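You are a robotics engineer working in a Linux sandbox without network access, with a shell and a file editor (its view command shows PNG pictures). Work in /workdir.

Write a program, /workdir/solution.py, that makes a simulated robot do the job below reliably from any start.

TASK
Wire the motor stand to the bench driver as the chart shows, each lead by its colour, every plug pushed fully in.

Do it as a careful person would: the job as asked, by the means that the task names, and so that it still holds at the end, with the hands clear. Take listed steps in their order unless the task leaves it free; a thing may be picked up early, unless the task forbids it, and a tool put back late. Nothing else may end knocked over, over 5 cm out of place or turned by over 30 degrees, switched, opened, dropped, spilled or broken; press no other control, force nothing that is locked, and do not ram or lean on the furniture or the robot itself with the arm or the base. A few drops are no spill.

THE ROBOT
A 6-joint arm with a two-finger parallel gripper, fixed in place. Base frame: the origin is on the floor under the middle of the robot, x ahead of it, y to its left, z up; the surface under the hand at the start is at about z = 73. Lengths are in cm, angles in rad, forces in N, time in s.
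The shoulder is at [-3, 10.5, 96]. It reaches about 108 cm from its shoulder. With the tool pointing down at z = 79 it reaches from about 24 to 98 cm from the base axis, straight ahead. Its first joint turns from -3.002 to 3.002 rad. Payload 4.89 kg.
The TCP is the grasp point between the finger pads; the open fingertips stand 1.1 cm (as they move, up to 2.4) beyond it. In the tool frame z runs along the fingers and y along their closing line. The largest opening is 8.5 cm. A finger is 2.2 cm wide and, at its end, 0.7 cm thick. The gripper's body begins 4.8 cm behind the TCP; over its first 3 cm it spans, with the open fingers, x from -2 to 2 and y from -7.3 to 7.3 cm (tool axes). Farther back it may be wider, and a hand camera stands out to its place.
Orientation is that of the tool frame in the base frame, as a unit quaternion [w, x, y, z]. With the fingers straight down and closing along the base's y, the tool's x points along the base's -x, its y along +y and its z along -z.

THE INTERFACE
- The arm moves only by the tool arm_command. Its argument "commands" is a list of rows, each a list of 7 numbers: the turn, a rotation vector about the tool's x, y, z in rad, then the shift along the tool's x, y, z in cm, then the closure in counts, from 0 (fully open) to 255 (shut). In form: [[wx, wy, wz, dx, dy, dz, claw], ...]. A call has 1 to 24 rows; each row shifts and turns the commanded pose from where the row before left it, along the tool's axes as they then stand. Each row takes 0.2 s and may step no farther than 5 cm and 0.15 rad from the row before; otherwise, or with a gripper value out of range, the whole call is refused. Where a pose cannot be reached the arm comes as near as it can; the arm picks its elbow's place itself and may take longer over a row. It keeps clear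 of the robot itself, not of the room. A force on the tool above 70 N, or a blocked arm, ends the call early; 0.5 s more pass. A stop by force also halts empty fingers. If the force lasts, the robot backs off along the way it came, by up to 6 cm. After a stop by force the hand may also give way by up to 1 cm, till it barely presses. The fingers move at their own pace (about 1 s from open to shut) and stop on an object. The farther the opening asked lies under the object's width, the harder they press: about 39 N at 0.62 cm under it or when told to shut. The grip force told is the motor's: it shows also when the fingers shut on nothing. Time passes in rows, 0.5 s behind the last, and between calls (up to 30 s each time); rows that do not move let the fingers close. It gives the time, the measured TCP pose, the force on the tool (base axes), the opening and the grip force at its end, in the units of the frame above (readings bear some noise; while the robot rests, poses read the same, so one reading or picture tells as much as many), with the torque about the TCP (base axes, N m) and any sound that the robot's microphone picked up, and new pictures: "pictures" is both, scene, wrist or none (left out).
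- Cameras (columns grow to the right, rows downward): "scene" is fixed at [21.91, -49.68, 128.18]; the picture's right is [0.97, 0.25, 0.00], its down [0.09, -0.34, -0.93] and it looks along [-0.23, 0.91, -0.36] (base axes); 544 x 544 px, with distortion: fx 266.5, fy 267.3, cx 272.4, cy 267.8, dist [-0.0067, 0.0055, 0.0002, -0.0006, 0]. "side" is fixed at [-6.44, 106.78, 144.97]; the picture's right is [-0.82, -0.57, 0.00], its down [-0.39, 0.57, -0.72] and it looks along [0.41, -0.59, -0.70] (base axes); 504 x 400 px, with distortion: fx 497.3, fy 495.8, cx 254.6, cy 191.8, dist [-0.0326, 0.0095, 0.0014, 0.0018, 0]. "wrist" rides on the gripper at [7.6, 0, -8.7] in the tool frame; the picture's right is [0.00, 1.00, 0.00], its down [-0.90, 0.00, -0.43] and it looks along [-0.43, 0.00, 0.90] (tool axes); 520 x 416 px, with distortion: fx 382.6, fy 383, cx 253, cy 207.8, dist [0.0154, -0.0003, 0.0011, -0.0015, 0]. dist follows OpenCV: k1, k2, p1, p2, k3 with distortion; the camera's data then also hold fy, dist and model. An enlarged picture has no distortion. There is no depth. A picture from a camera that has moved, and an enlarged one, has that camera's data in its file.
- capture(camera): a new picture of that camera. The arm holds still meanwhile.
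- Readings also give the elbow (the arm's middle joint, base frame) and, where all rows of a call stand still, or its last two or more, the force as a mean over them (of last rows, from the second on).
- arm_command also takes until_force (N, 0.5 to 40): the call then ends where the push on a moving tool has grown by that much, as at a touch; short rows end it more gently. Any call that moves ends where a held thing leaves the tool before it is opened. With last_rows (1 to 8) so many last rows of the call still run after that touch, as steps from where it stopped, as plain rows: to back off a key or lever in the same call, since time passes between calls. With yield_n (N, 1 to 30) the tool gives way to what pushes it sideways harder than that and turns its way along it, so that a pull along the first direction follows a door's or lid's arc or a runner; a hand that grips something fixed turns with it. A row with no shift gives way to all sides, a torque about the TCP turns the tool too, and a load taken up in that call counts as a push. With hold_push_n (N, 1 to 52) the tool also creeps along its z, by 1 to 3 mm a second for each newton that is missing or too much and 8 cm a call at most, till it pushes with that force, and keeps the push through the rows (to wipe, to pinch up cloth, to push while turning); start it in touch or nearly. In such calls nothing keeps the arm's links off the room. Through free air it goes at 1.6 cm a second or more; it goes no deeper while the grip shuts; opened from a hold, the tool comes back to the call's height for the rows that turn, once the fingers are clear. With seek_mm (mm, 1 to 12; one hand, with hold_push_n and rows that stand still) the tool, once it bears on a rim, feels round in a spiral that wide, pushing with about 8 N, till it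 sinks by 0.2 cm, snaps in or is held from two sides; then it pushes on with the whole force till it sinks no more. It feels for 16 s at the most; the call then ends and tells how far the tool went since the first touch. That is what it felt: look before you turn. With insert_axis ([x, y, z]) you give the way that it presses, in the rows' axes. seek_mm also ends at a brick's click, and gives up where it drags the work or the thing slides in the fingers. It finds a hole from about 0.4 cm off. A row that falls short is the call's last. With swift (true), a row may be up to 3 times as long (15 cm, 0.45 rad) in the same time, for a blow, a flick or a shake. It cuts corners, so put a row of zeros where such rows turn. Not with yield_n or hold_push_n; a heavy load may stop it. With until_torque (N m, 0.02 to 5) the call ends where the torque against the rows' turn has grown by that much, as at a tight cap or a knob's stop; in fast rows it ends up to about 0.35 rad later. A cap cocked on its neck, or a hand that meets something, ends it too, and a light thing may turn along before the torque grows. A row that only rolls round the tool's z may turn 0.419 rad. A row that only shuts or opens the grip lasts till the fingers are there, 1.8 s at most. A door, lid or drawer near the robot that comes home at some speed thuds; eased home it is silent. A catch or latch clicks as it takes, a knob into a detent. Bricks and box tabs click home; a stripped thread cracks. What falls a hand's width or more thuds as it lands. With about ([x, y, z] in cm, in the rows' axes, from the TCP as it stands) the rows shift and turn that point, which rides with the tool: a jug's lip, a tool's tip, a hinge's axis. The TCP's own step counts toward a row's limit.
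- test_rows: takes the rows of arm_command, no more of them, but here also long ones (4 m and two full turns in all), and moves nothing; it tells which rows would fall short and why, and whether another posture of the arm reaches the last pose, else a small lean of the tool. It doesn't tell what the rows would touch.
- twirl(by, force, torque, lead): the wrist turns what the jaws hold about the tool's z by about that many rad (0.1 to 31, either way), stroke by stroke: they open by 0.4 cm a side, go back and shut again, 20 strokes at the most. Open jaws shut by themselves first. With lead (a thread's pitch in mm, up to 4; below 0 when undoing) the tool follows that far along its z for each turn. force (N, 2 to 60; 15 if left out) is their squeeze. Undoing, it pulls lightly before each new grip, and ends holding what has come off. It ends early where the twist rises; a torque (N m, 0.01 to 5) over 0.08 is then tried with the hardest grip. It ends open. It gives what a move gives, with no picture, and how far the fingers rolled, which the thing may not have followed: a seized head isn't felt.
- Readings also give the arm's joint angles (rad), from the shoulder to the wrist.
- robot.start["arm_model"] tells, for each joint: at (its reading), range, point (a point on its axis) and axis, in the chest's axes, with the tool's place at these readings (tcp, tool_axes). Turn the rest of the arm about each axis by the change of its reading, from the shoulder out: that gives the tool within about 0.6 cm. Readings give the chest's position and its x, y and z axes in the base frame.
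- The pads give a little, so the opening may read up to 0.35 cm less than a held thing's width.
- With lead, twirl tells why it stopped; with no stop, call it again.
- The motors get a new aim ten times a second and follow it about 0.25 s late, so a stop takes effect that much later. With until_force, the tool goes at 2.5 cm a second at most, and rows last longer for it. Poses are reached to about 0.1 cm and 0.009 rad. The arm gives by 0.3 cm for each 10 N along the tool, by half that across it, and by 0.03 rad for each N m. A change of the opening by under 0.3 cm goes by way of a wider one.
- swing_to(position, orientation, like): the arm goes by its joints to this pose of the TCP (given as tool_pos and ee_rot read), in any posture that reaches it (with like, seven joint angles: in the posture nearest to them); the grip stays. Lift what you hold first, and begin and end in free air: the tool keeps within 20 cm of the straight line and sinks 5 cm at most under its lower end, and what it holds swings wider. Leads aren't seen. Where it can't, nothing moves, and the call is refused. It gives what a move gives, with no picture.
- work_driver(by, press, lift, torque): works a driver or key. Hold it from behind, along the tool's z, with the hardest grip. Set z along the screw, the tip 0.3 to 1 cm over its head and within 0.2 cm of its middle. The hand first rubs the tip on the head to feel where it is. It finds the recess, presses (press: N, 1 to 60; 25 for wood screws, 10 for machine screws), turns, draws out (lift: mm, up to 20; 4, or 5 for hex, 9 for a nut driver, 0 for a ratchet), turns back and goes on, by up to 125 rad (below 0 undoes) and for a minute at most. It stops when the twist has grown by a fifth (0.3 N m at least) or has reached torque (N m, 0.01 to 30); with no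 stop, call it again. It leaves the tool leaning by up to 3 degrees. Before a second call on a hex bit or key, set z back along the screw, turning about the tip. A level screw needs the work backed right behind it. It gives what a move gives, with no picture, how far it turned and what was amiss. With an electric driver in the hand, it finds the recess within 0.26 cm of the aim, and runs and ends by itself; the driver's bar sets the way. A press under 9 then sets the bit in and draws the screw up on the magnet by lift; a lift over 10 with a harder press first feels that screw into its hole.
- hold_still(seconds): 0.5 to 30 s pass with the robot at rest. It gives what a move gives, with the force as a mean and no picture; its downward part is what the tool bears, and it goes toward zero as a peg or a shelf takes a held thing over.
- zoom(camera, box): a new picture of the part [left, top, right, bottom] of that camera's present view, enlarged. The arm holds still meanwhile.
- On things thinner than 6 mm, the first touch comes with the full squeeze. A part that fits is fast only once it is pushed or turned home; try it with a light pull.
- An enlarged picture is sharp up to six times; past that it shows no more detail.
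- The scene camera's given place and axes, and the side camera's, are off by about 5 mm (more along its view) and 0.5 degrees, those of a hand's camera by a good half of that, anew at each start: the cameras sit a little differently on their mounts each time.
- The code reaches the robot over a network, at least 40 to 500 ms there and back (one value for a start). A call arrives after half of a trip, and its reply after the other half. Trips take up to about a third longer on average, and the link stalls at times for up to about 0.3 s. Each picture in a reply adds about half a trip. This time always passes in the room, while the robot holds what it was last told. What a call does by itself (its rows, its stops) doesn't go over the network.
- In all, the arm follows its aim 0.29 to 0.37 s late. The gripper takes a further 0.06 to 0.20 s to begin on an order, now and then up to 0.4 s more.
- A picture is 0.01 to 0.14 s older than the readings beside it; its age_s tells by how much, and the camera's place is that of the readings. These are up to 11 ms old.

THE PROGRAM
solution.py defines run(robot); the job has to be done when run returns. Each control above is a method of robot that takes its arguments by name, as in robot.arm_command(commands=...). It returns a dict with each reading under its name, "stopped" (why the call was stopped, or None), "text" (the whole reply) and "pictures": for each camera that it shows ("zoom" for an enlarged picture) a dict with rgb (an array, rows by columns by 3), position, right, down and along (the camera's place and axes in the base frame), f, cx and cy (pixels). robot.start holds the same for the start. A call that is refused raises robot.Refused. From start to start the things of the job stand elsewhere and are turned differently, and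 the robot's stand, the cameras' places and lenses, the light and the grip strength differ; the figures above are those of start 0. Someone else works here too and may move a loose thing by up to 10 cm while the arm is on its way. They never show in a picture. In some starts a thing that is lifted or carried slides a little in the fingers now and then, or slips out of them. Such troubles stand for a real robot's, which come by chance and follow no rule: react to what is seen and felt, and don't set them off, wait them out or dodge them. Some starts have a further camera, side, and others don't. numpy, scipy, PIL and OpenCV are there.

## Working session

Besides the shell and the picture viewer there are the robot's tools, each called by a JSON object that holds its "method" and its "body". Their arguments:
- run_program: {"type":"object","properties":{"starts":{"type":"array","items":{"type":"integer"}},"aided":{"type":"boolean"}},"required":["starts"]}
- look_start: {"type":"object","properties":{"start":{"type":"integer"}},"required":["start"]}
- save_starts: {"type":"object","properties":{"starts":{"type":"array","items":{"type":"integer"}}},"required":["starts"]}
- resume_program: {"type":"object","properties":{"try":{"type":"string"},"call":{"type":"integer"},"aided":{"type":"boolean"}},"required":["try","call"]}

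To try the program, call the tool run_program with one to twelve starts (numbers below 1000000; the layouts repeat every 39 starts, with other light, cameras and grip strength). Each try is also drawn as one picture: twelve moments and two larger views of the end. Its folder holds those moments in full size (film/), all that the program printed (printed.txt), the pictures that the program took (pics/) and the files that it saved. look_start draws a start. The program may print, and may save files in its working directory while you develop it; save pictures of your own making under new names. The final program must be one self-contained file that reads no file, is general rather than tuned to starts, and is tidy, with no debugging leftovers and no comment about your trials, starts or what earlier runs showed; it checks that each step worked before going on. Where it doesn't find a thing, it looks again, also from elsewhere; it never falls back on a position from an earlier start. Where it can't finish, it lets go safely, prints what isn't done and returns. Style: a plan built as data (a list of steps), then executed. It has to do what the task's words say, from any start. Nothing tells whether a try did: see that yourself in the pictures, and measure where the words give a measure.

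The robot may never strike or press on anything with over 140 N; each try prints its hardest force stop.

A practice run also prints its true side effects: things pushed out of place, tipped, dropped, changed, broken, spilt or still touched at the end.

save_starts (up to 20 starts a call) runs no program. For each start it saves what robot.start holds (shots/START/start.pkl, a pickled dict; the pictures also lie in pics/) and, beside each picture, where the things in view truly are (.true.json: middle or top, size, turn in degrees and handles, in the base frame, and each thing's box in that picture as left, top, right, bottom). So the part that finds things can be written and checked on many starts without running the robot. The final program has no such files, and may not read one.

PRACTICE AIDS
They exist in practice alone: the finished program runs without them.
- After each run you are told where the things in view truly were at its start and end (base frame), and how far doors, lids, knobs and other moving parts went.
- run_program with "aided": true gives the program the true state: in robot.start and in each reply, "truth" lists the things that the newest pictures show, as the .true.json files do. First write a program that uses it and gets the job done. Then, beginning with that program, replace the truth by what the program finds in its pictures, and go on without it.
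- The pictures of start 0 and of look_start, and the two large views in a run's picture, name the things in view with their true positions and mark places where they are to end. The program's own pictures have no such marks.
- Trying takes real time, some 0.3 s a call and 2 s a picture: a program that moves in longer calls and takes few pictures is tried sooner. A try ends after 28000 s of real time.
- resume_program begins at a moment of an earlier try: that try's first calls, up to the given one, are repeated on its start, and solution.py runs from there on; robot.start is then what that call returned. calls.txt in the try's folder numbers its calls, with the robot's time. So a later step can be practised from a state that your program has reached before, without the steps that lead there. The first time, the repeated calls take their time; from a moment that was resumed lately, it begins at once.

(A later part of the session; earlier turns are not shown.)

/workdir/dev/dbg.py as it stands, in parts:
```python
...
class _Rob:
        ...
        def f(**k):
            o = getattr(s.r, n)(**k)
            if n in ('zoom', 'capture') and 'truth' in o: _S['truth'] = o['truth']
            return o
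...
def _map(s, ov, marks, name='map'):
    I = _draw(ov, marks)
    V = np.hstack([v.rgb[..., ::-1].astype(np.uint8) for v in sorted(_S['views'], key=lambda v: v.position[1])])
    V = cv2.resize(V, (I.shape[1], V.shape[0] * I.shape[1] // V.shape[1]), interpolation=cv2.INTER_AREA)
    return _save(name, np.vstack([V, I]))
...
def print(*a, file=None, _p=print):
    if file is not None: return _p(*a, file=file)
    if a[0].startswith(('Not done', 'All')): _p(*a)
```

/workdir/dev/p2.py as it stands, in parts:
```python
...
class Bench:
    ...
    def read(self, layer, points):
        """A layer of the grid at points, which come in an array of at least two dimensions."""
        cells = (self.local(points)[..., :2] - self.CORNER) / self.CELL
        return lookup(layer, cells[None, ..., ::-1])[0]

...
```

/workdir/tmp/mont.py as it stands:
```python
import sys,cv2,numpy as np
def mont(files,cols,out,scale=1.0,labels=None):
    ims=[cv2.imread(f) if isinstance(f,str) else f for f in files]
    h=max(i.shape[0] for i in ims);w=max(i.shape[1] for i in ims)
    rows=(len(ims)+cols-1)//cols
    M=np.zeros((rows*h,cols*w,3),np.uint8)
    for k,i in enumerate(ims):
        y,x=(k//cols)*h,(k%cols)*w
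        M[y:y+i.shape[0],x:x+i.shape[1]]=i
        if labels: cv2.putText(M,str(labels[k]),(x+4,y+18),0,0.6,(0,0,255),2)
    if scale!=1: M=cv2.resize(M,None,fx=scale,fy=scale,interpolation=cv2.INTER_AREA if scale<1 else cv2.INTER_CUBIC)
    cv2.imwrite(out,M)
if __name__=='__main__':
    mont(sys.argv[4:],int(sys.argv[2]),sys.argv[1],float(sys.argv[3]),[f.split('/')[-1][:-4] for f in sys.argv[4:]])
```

View /workdir/tmp/m1.png

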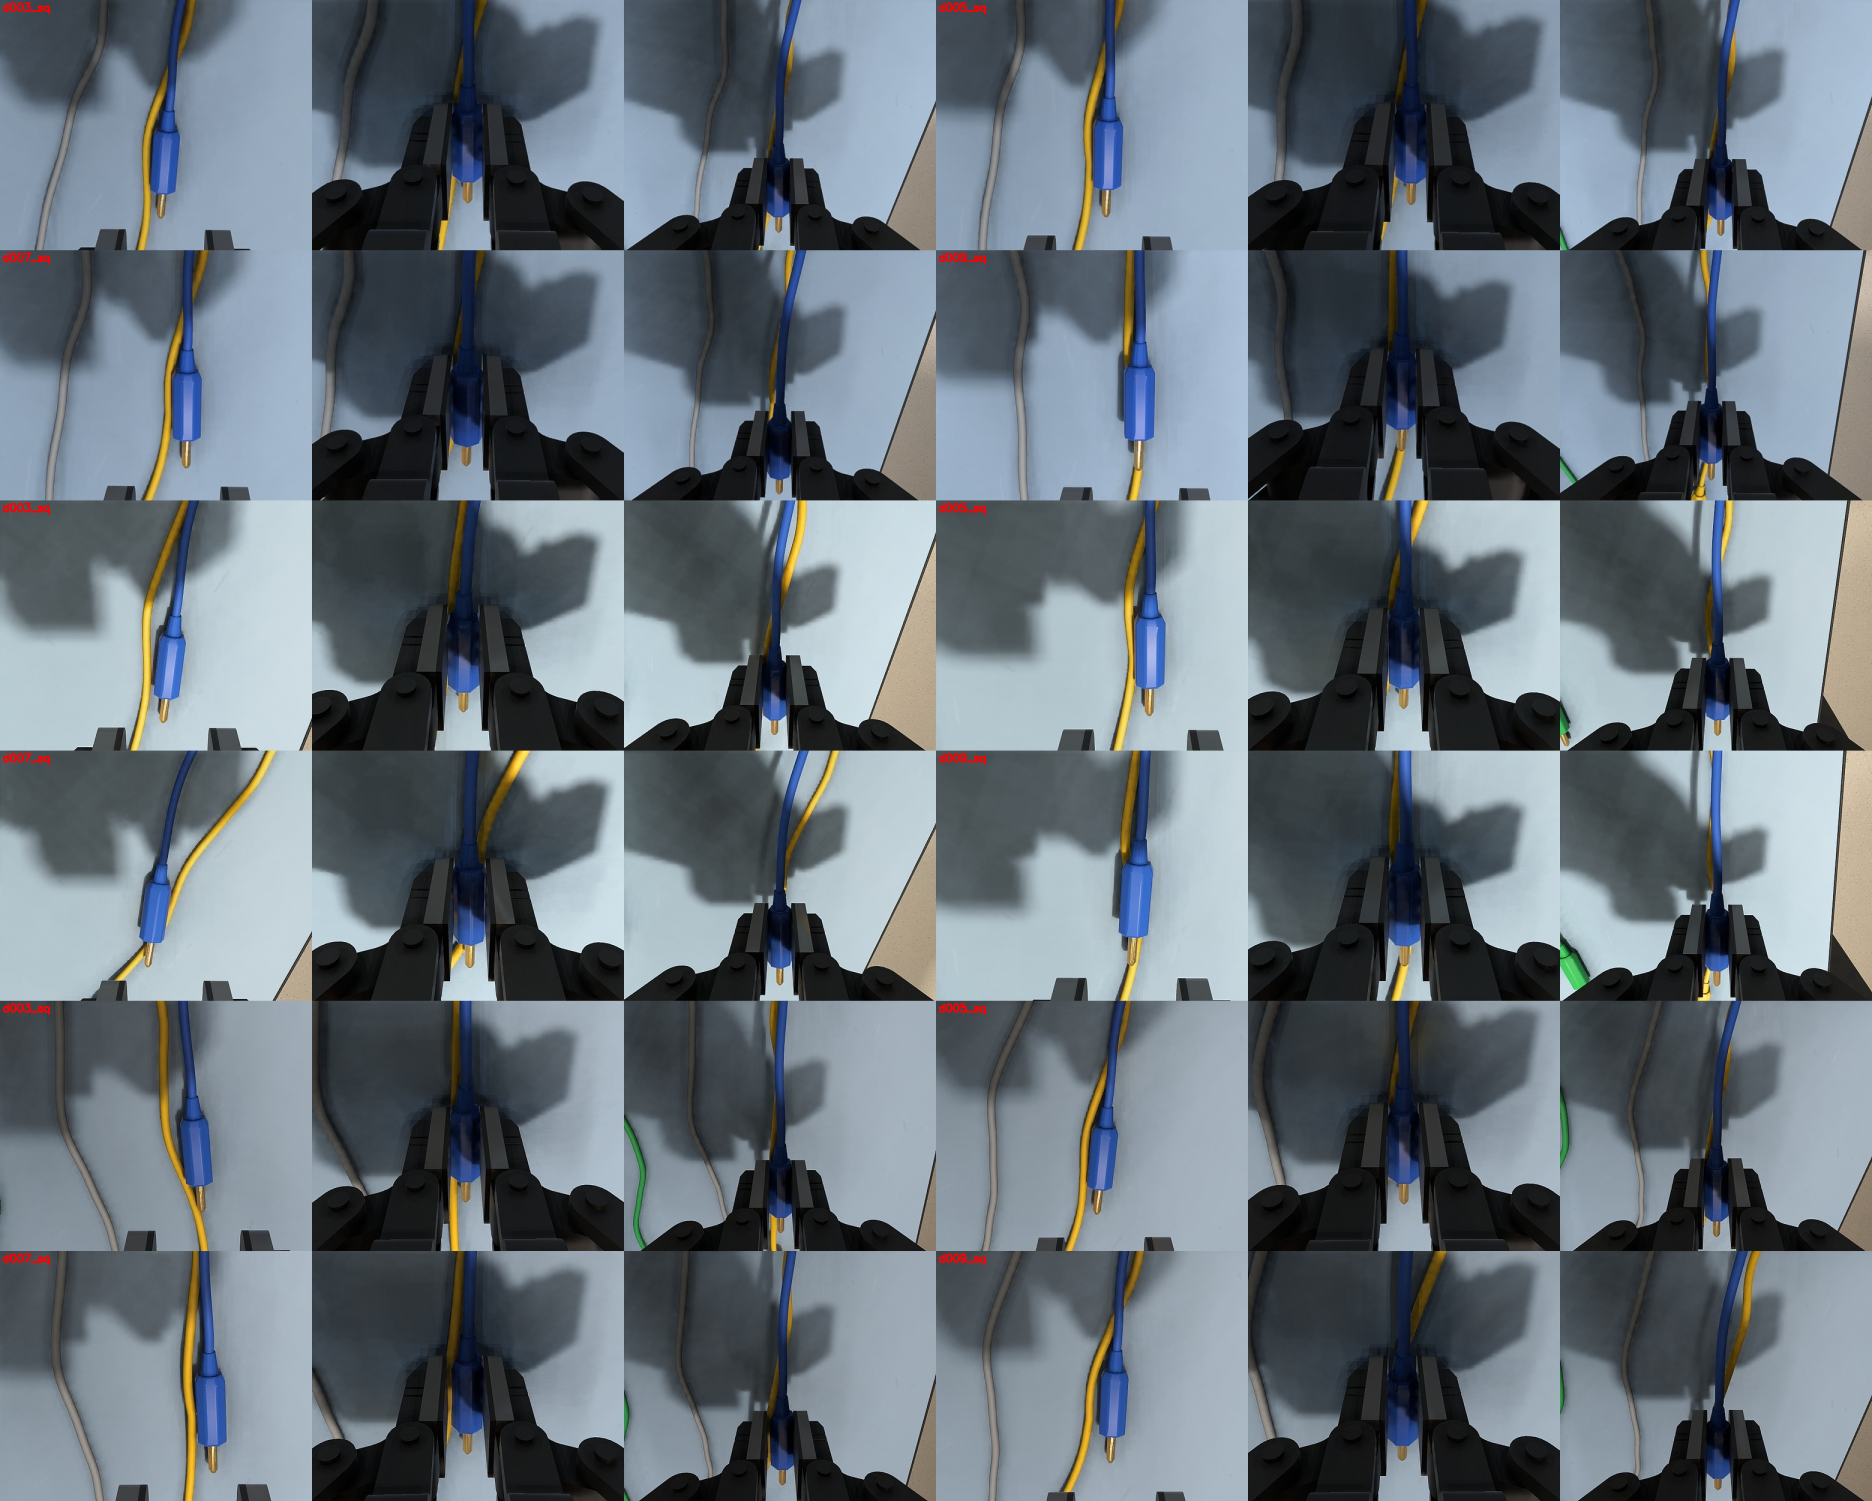

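```bash
cd /workdir/tmp; python3 - <<'EOF'
import glob
from mont import mont
F=[]
for d,n in(('014_start30',5),('014_start1',4)):
    F+=sorted(glob.glob(f'../runs/{d}/d*_map.jpg')+glob.glob(f'../runs/{d}/d*_tug.jpg'))[:n]
mont(F,3,'m1.png',0.66,[f[8:-4] for f in F])
EOF
cd ../runs; cat 014_*/log.txt | grep -E "lowered" | grep -vE "lean 0.00 roll 0.00" | cut -d']' -f2- | cut -c1-90 | head -14; cat 014_*/log.txt | grep -cE "snap"; cat 014_*/log.txt | grep -E "gap" | awk '{print $NF}' | sort -n | tr '\n' ' '
```

```text
   lowered [ 0.01 -0.    0.12] z 78.85 lean -0.00 roll 0.00 yaw -0.00
   lowered [ 0.04  0.03 -0.16] z 78.59 lean -0.00 roll 0.00 yaw -0.00
   lowered [0.01 0.02 0.07] z 78.82 lean -0.00 roll 0.00 yaw -0.00
   lowered [ 0.04 -0.09 -0.03] z 78.72 lean -0.00 roll 0.00 yaw -0.00
   lowered [-0.1  -0.13 -0.04] z 75.62 lean 0.00 roll -0.14 yaw 1.51
   lowered [-0.03  0.09 -0.07] z 78.79 lean -0.00 roll 0.00 yaw 0.00
   lowered [0.04 0.08 0.02] z 78.88 lean -0.00 roll 0.00 yaw 0.00
   lowered [ 0.04  0.03 -0.05] z 78.81 lean -0.00 roll 0.00 yaw 0.00
   lowered [ 0.07  0.03 -0.08] z 78.81 lean -0.00 roll 0.00 yaw 0.00
   lowered [-0.04  0.08 -0.07] z 78.79 lean -0.00 roll 0.00 yaw 0.00
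   lowered [ 0.04 -0.02  0.02] z 75.61 lean 0.24 roll 0.00 yaw 1.68
   lowered [-0.03  0.07  0.03] z 78.87 lean -0.00 roll 0.00 yaw -0.00
   lowered [-0.06  0.02  0.01] z 75.63 lean 0.38 roll 0.00 yaw 1.12
   lowered [ 0.08 -0.06 -0.08] z 75.89 lean 0.12 roll 0.00 yaw 0.69
60
-0.11 -0.1 -0.09 -0.09 -0.09 -0.09 -0.09 -0.09 -0.09 -0.09 -0.09 -0.09 -0.09 -0.09 -0.08 -0.08 -0.08 -0.08 -0.08 -0.08 -0.07 -0.07 -0.07 -0.07 -0.07 -0.07 -0.07 -0.07 -0.07 -0.06 -0.06 -0.06 -0.06 -0.06 -0.06 -0.06 -0.06 -0.06 -0.06 -0.06 -0.06 -0.06 -0.06 -0.06 -0.05 -0.05 -0.05 -0.05 -0.05 -0.05 -0.05 -0.05 -0.05 -0.05 -0.05 -0.05 -0.05 -0.05 -0.05 -0.05 -0.05 -0.05 -0.05 -0.05 -0.05 -0.05 -0.05 -0.05 -0.04 -0.04 -0.04 -0.04 -0.04 -0.04 -0.04 -0.04 -0.04 -0.04 -0.04 -0.04 -0.04 -0.04 -0.03 -0.03 -0.03 -0.03 -0.03 -0.03 -0.03 -0.03 -0.03 -0.02 -0.02 -0.02 -0.02 -0.02 -0.02 -0.02 -0.02 -0.02 -0.02 -0.02 -0.02 -0.02 -0.02 -0.02 -0.01 -0.01 -0.01 -0.01 -0.01 -0.01 -0.01 -0.01 -0.01 -0.01 -0.01 -0.01 -0.0 -0.0 -0.0 -0.0 -0.0 0.0 0.0 0.0 0.01 0.01 0.01 0.01 0.01 0.01 0.01 0.02 0.02 0.03 0.04 0.04 0.05 0.06 0.08 0.09 0.11 0.13 0.13 0.14 0.15 0.15 0.19 0.19 0.2 0.22 0.24 0.26 0.33 0.35 0.37 0.42 0.43 0.47 0.47 
```

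View /workdir/tmp/m1.png

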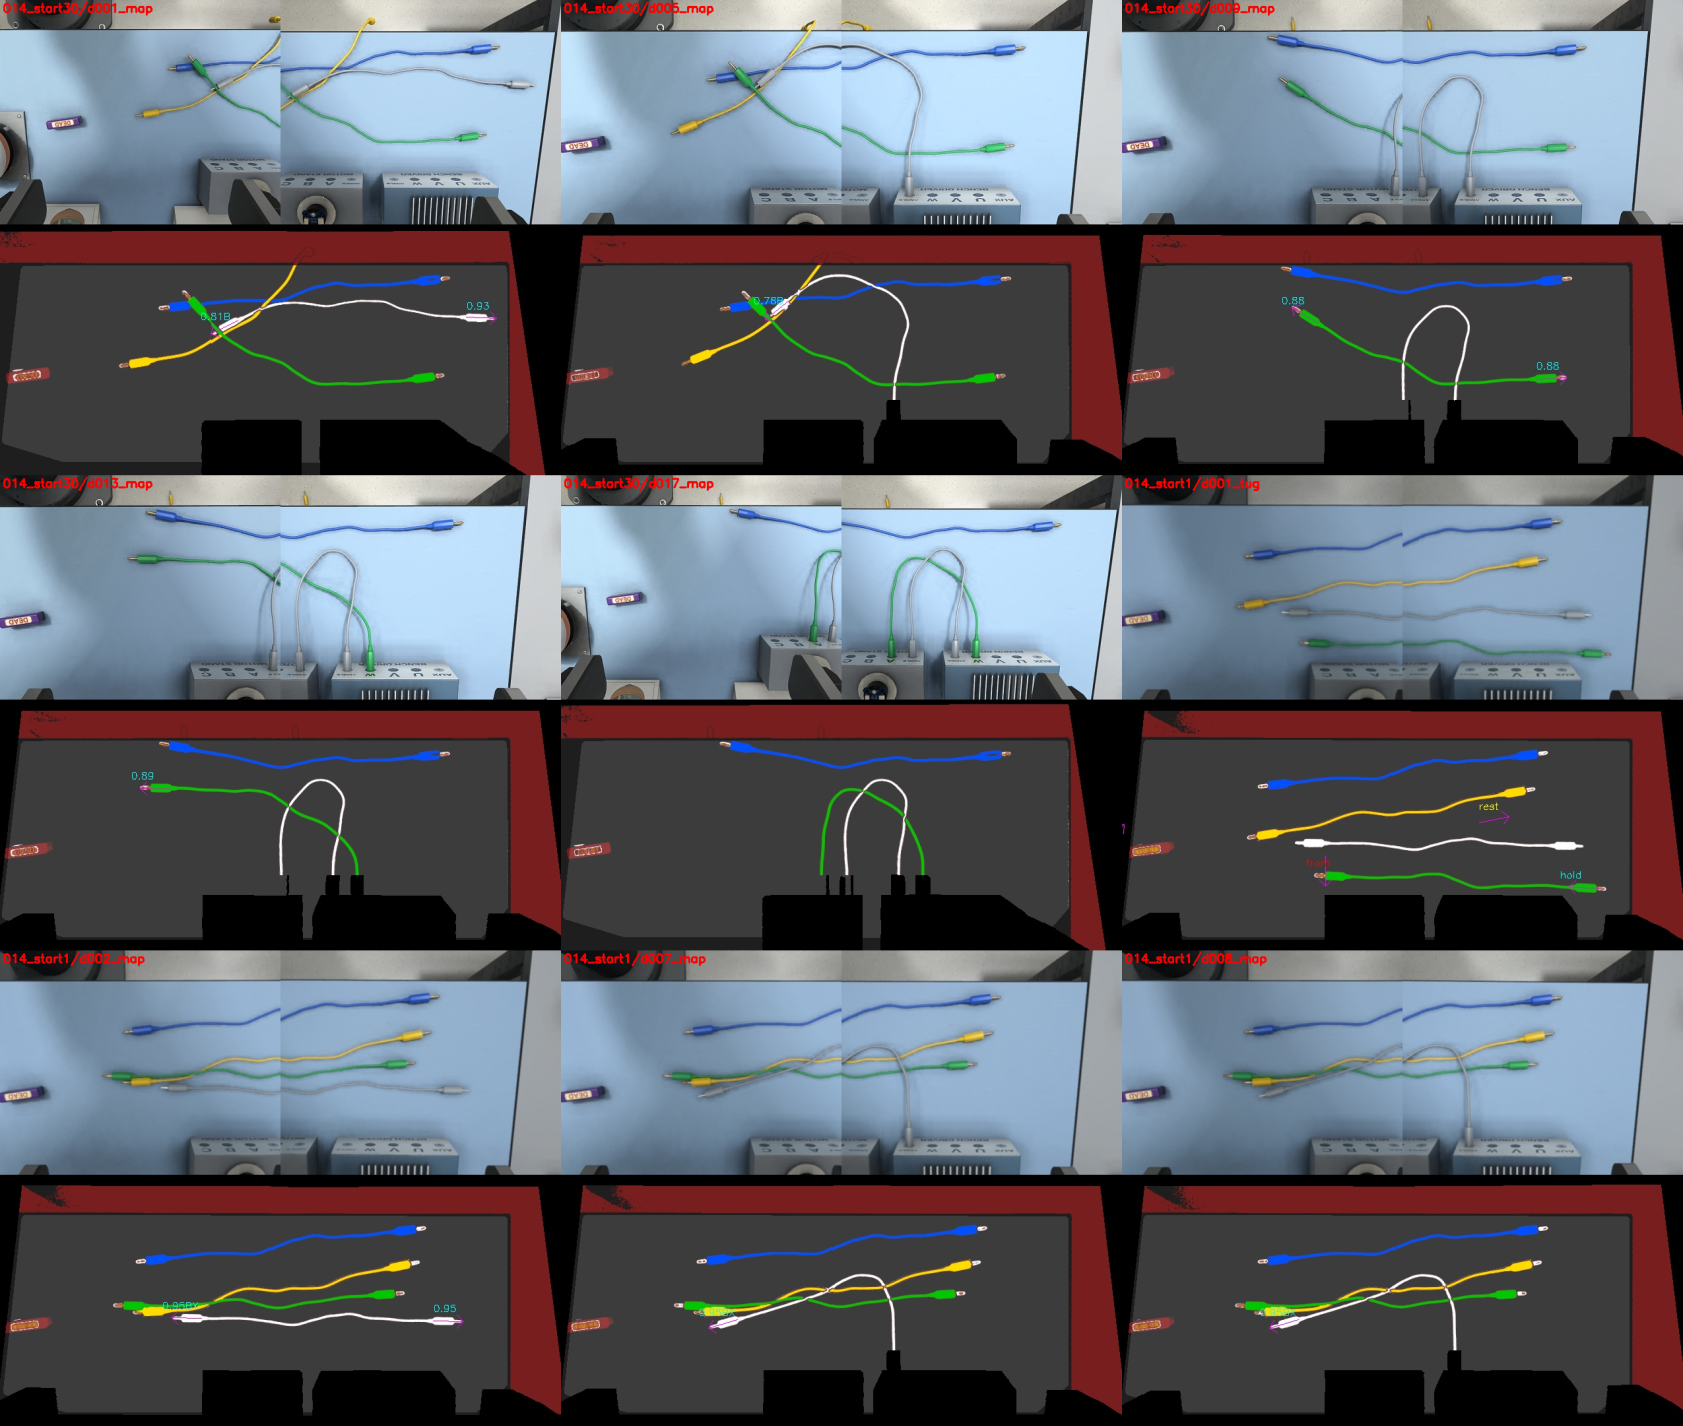

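```bash
cd /workdir/runs; python3 - <<'EOF'
import glob,re
n=0
for f in sorted(glob.glob('014_*/log.txt')):
    L=open(f).read().split('\n')
    for i,l in enumerate(L):
        if ' gap ' in l and l.split()[-1]!='None' and float(l.split()[-1])>0.08:
            out=[]
            for m in L[i-5:i+1]:
                if 'stop' in m: out.append(re.sub(r'\s+',' ',re.search(r'F (\[.*?\])',m).group(1))+('seek' if 'asked' not in m else 'push')+('SNAP' if 'snap' in m else ''))
                if 'pressed' in m: out.append('d'+m.split('[')[2].split()[0])
                if 'fit#' in m: out.append('e'+m.split('truth-est')[1].split(']')[0].replace('[','').split()[0] if 'truth-est' in m else '')
            print(f[4:11],l.split('gap')[1],' '.join(out))
EOF
grep -E "z [5-9]\.[0-9]+ yaw" 014_*/log.txt | sed -E 's/.*moved (\[[^]]*\]).*score ([0-9.]+) truth-est (\[[^]]*\]).*/\1 \2 \3/' | tr -d '[]' | python3 -c "
import sys,numpy as np
np.set_printoptions(precision=2,suppress=True)
A=np.array([[float(x) for x in l.split()] for l in sys.stdin if len(l.split())==7]); print(len(A)); print('moved/score/err mean',A.mean(0),'sd',A.std(0)); print('min',A.min(0),'max',A.max(0)); E=A[:,:3]+A[:,4:]; print('prior err',E.mean(0),E.std(0),np.abs(E).max(0))"
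```

```text
start0/  stand A 0.42 e-0.12 [-7.12 0.23 -0.87]seek [-1.9 0.2 -0.4]push d0.03 e-0.01
start0/  driver W 0.15 e-0.09 [-7.75 0.32 -0.58]seek [-0.9 0.6 0.2]push d0.03 e0.01
start0/  driver U 0.47 e-0.09 [-7.82 1.29 -0.46]seek [-1. 0.4 -0.8]push d0.01 e0.02
start0/  driver V 0.43 e-0.03 [-7.3 0.09 -0.45]seek [-0.9 1. -0.7]push d0. e0.08
start1/  driver ANGLE 0.19 e-0.25 [-8.34 0.51 0.09]seek [-1.2 1.3 0.7]push d0.02 e-0.14
start1/  driver W 0.47 e-0.25 [-5.33 -0.2 -0.86]seek [-2.6 0.1 -0.2]push d0. e-0.06
start1/  driver U 0.37 e-0.24 [-4.98 -0.24 -0.89]seek [-0.6 0.1 0.1]push d0.04 e-0.04
start1/  stand B 0.26 e-0.35 [-8.08 -0.14 0.03]seek [ 0.3 -0.2 -1.1]push d0. e-0.06
start1/  driver V 0.19 e-0.15 [-8.14 0.84 0.12]seek [-1.7 -0.1 -0.3]push d0.01 e-0.12
start16  driver U 0.33 e-0.02 [-7.93 0.29 -0.55]seek [-1. -0.5 -1.5]push d0.02 e-0.04
start2/  stand ANGLE 0.09 e-0.02 e-0. e-0.05
start20  stand C 0.22 e-0.1 [-5.85 -0.41 -1.07]seek [ 2.3 -1.6 -0.5]push d0.18 e0.04
start29  stand A 0.24 e-0.17 [-7.03 0.55 -0.27]seek [-1.1 0.6 -0.3]push d0.03 e0.04
start29  stand B 0.14 e-0.17 [-5.74 0.01 -1.15]seekSNAP [-0.7 -1. 0.1]push d0.03 e0.03
start29  stand C 0.2 e-0.08 [-7.84 0.62 -0.29]seek [-0.9 0.5 -1. ]push d0. e-0.01
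start29  stand B 0.15 e0.01 e0.01 e0.05
start36  stand A 0.35 e-0.13 [-7.14 0.26 -0.5 ]seek [-0.6 1.5 0.5]push d0.02 e-0.04
start36  driver V 0.11 e-0.09 [-6.55 -0.93 -0.7 ]seekSNAP [-1.5 -2.3 -0.4]push d0. e-0.1
start36  driver V 0.13 e-0.14 e-0.07 e-0.09
start36  driver V 0.13 e-0.15 e-0.07 e-0.08
60
moved/score/err mean [ 0.05  0.04 -0.04  0.65 -0.09 -0.04  0.08] sd [0.07 0.05 0.08 0.1  0.1  0.06 0.11]
min [-0.08 -0.07 -0.19  0.44 -0.35 -0.15 -0.17] max [0.23 0.12 0.15 0.79 0.09 0.12 0.29]
prior err [-0.04  0.    0.04] [0.07 0.04 0.11] [0.22 0.07 0.31]
```

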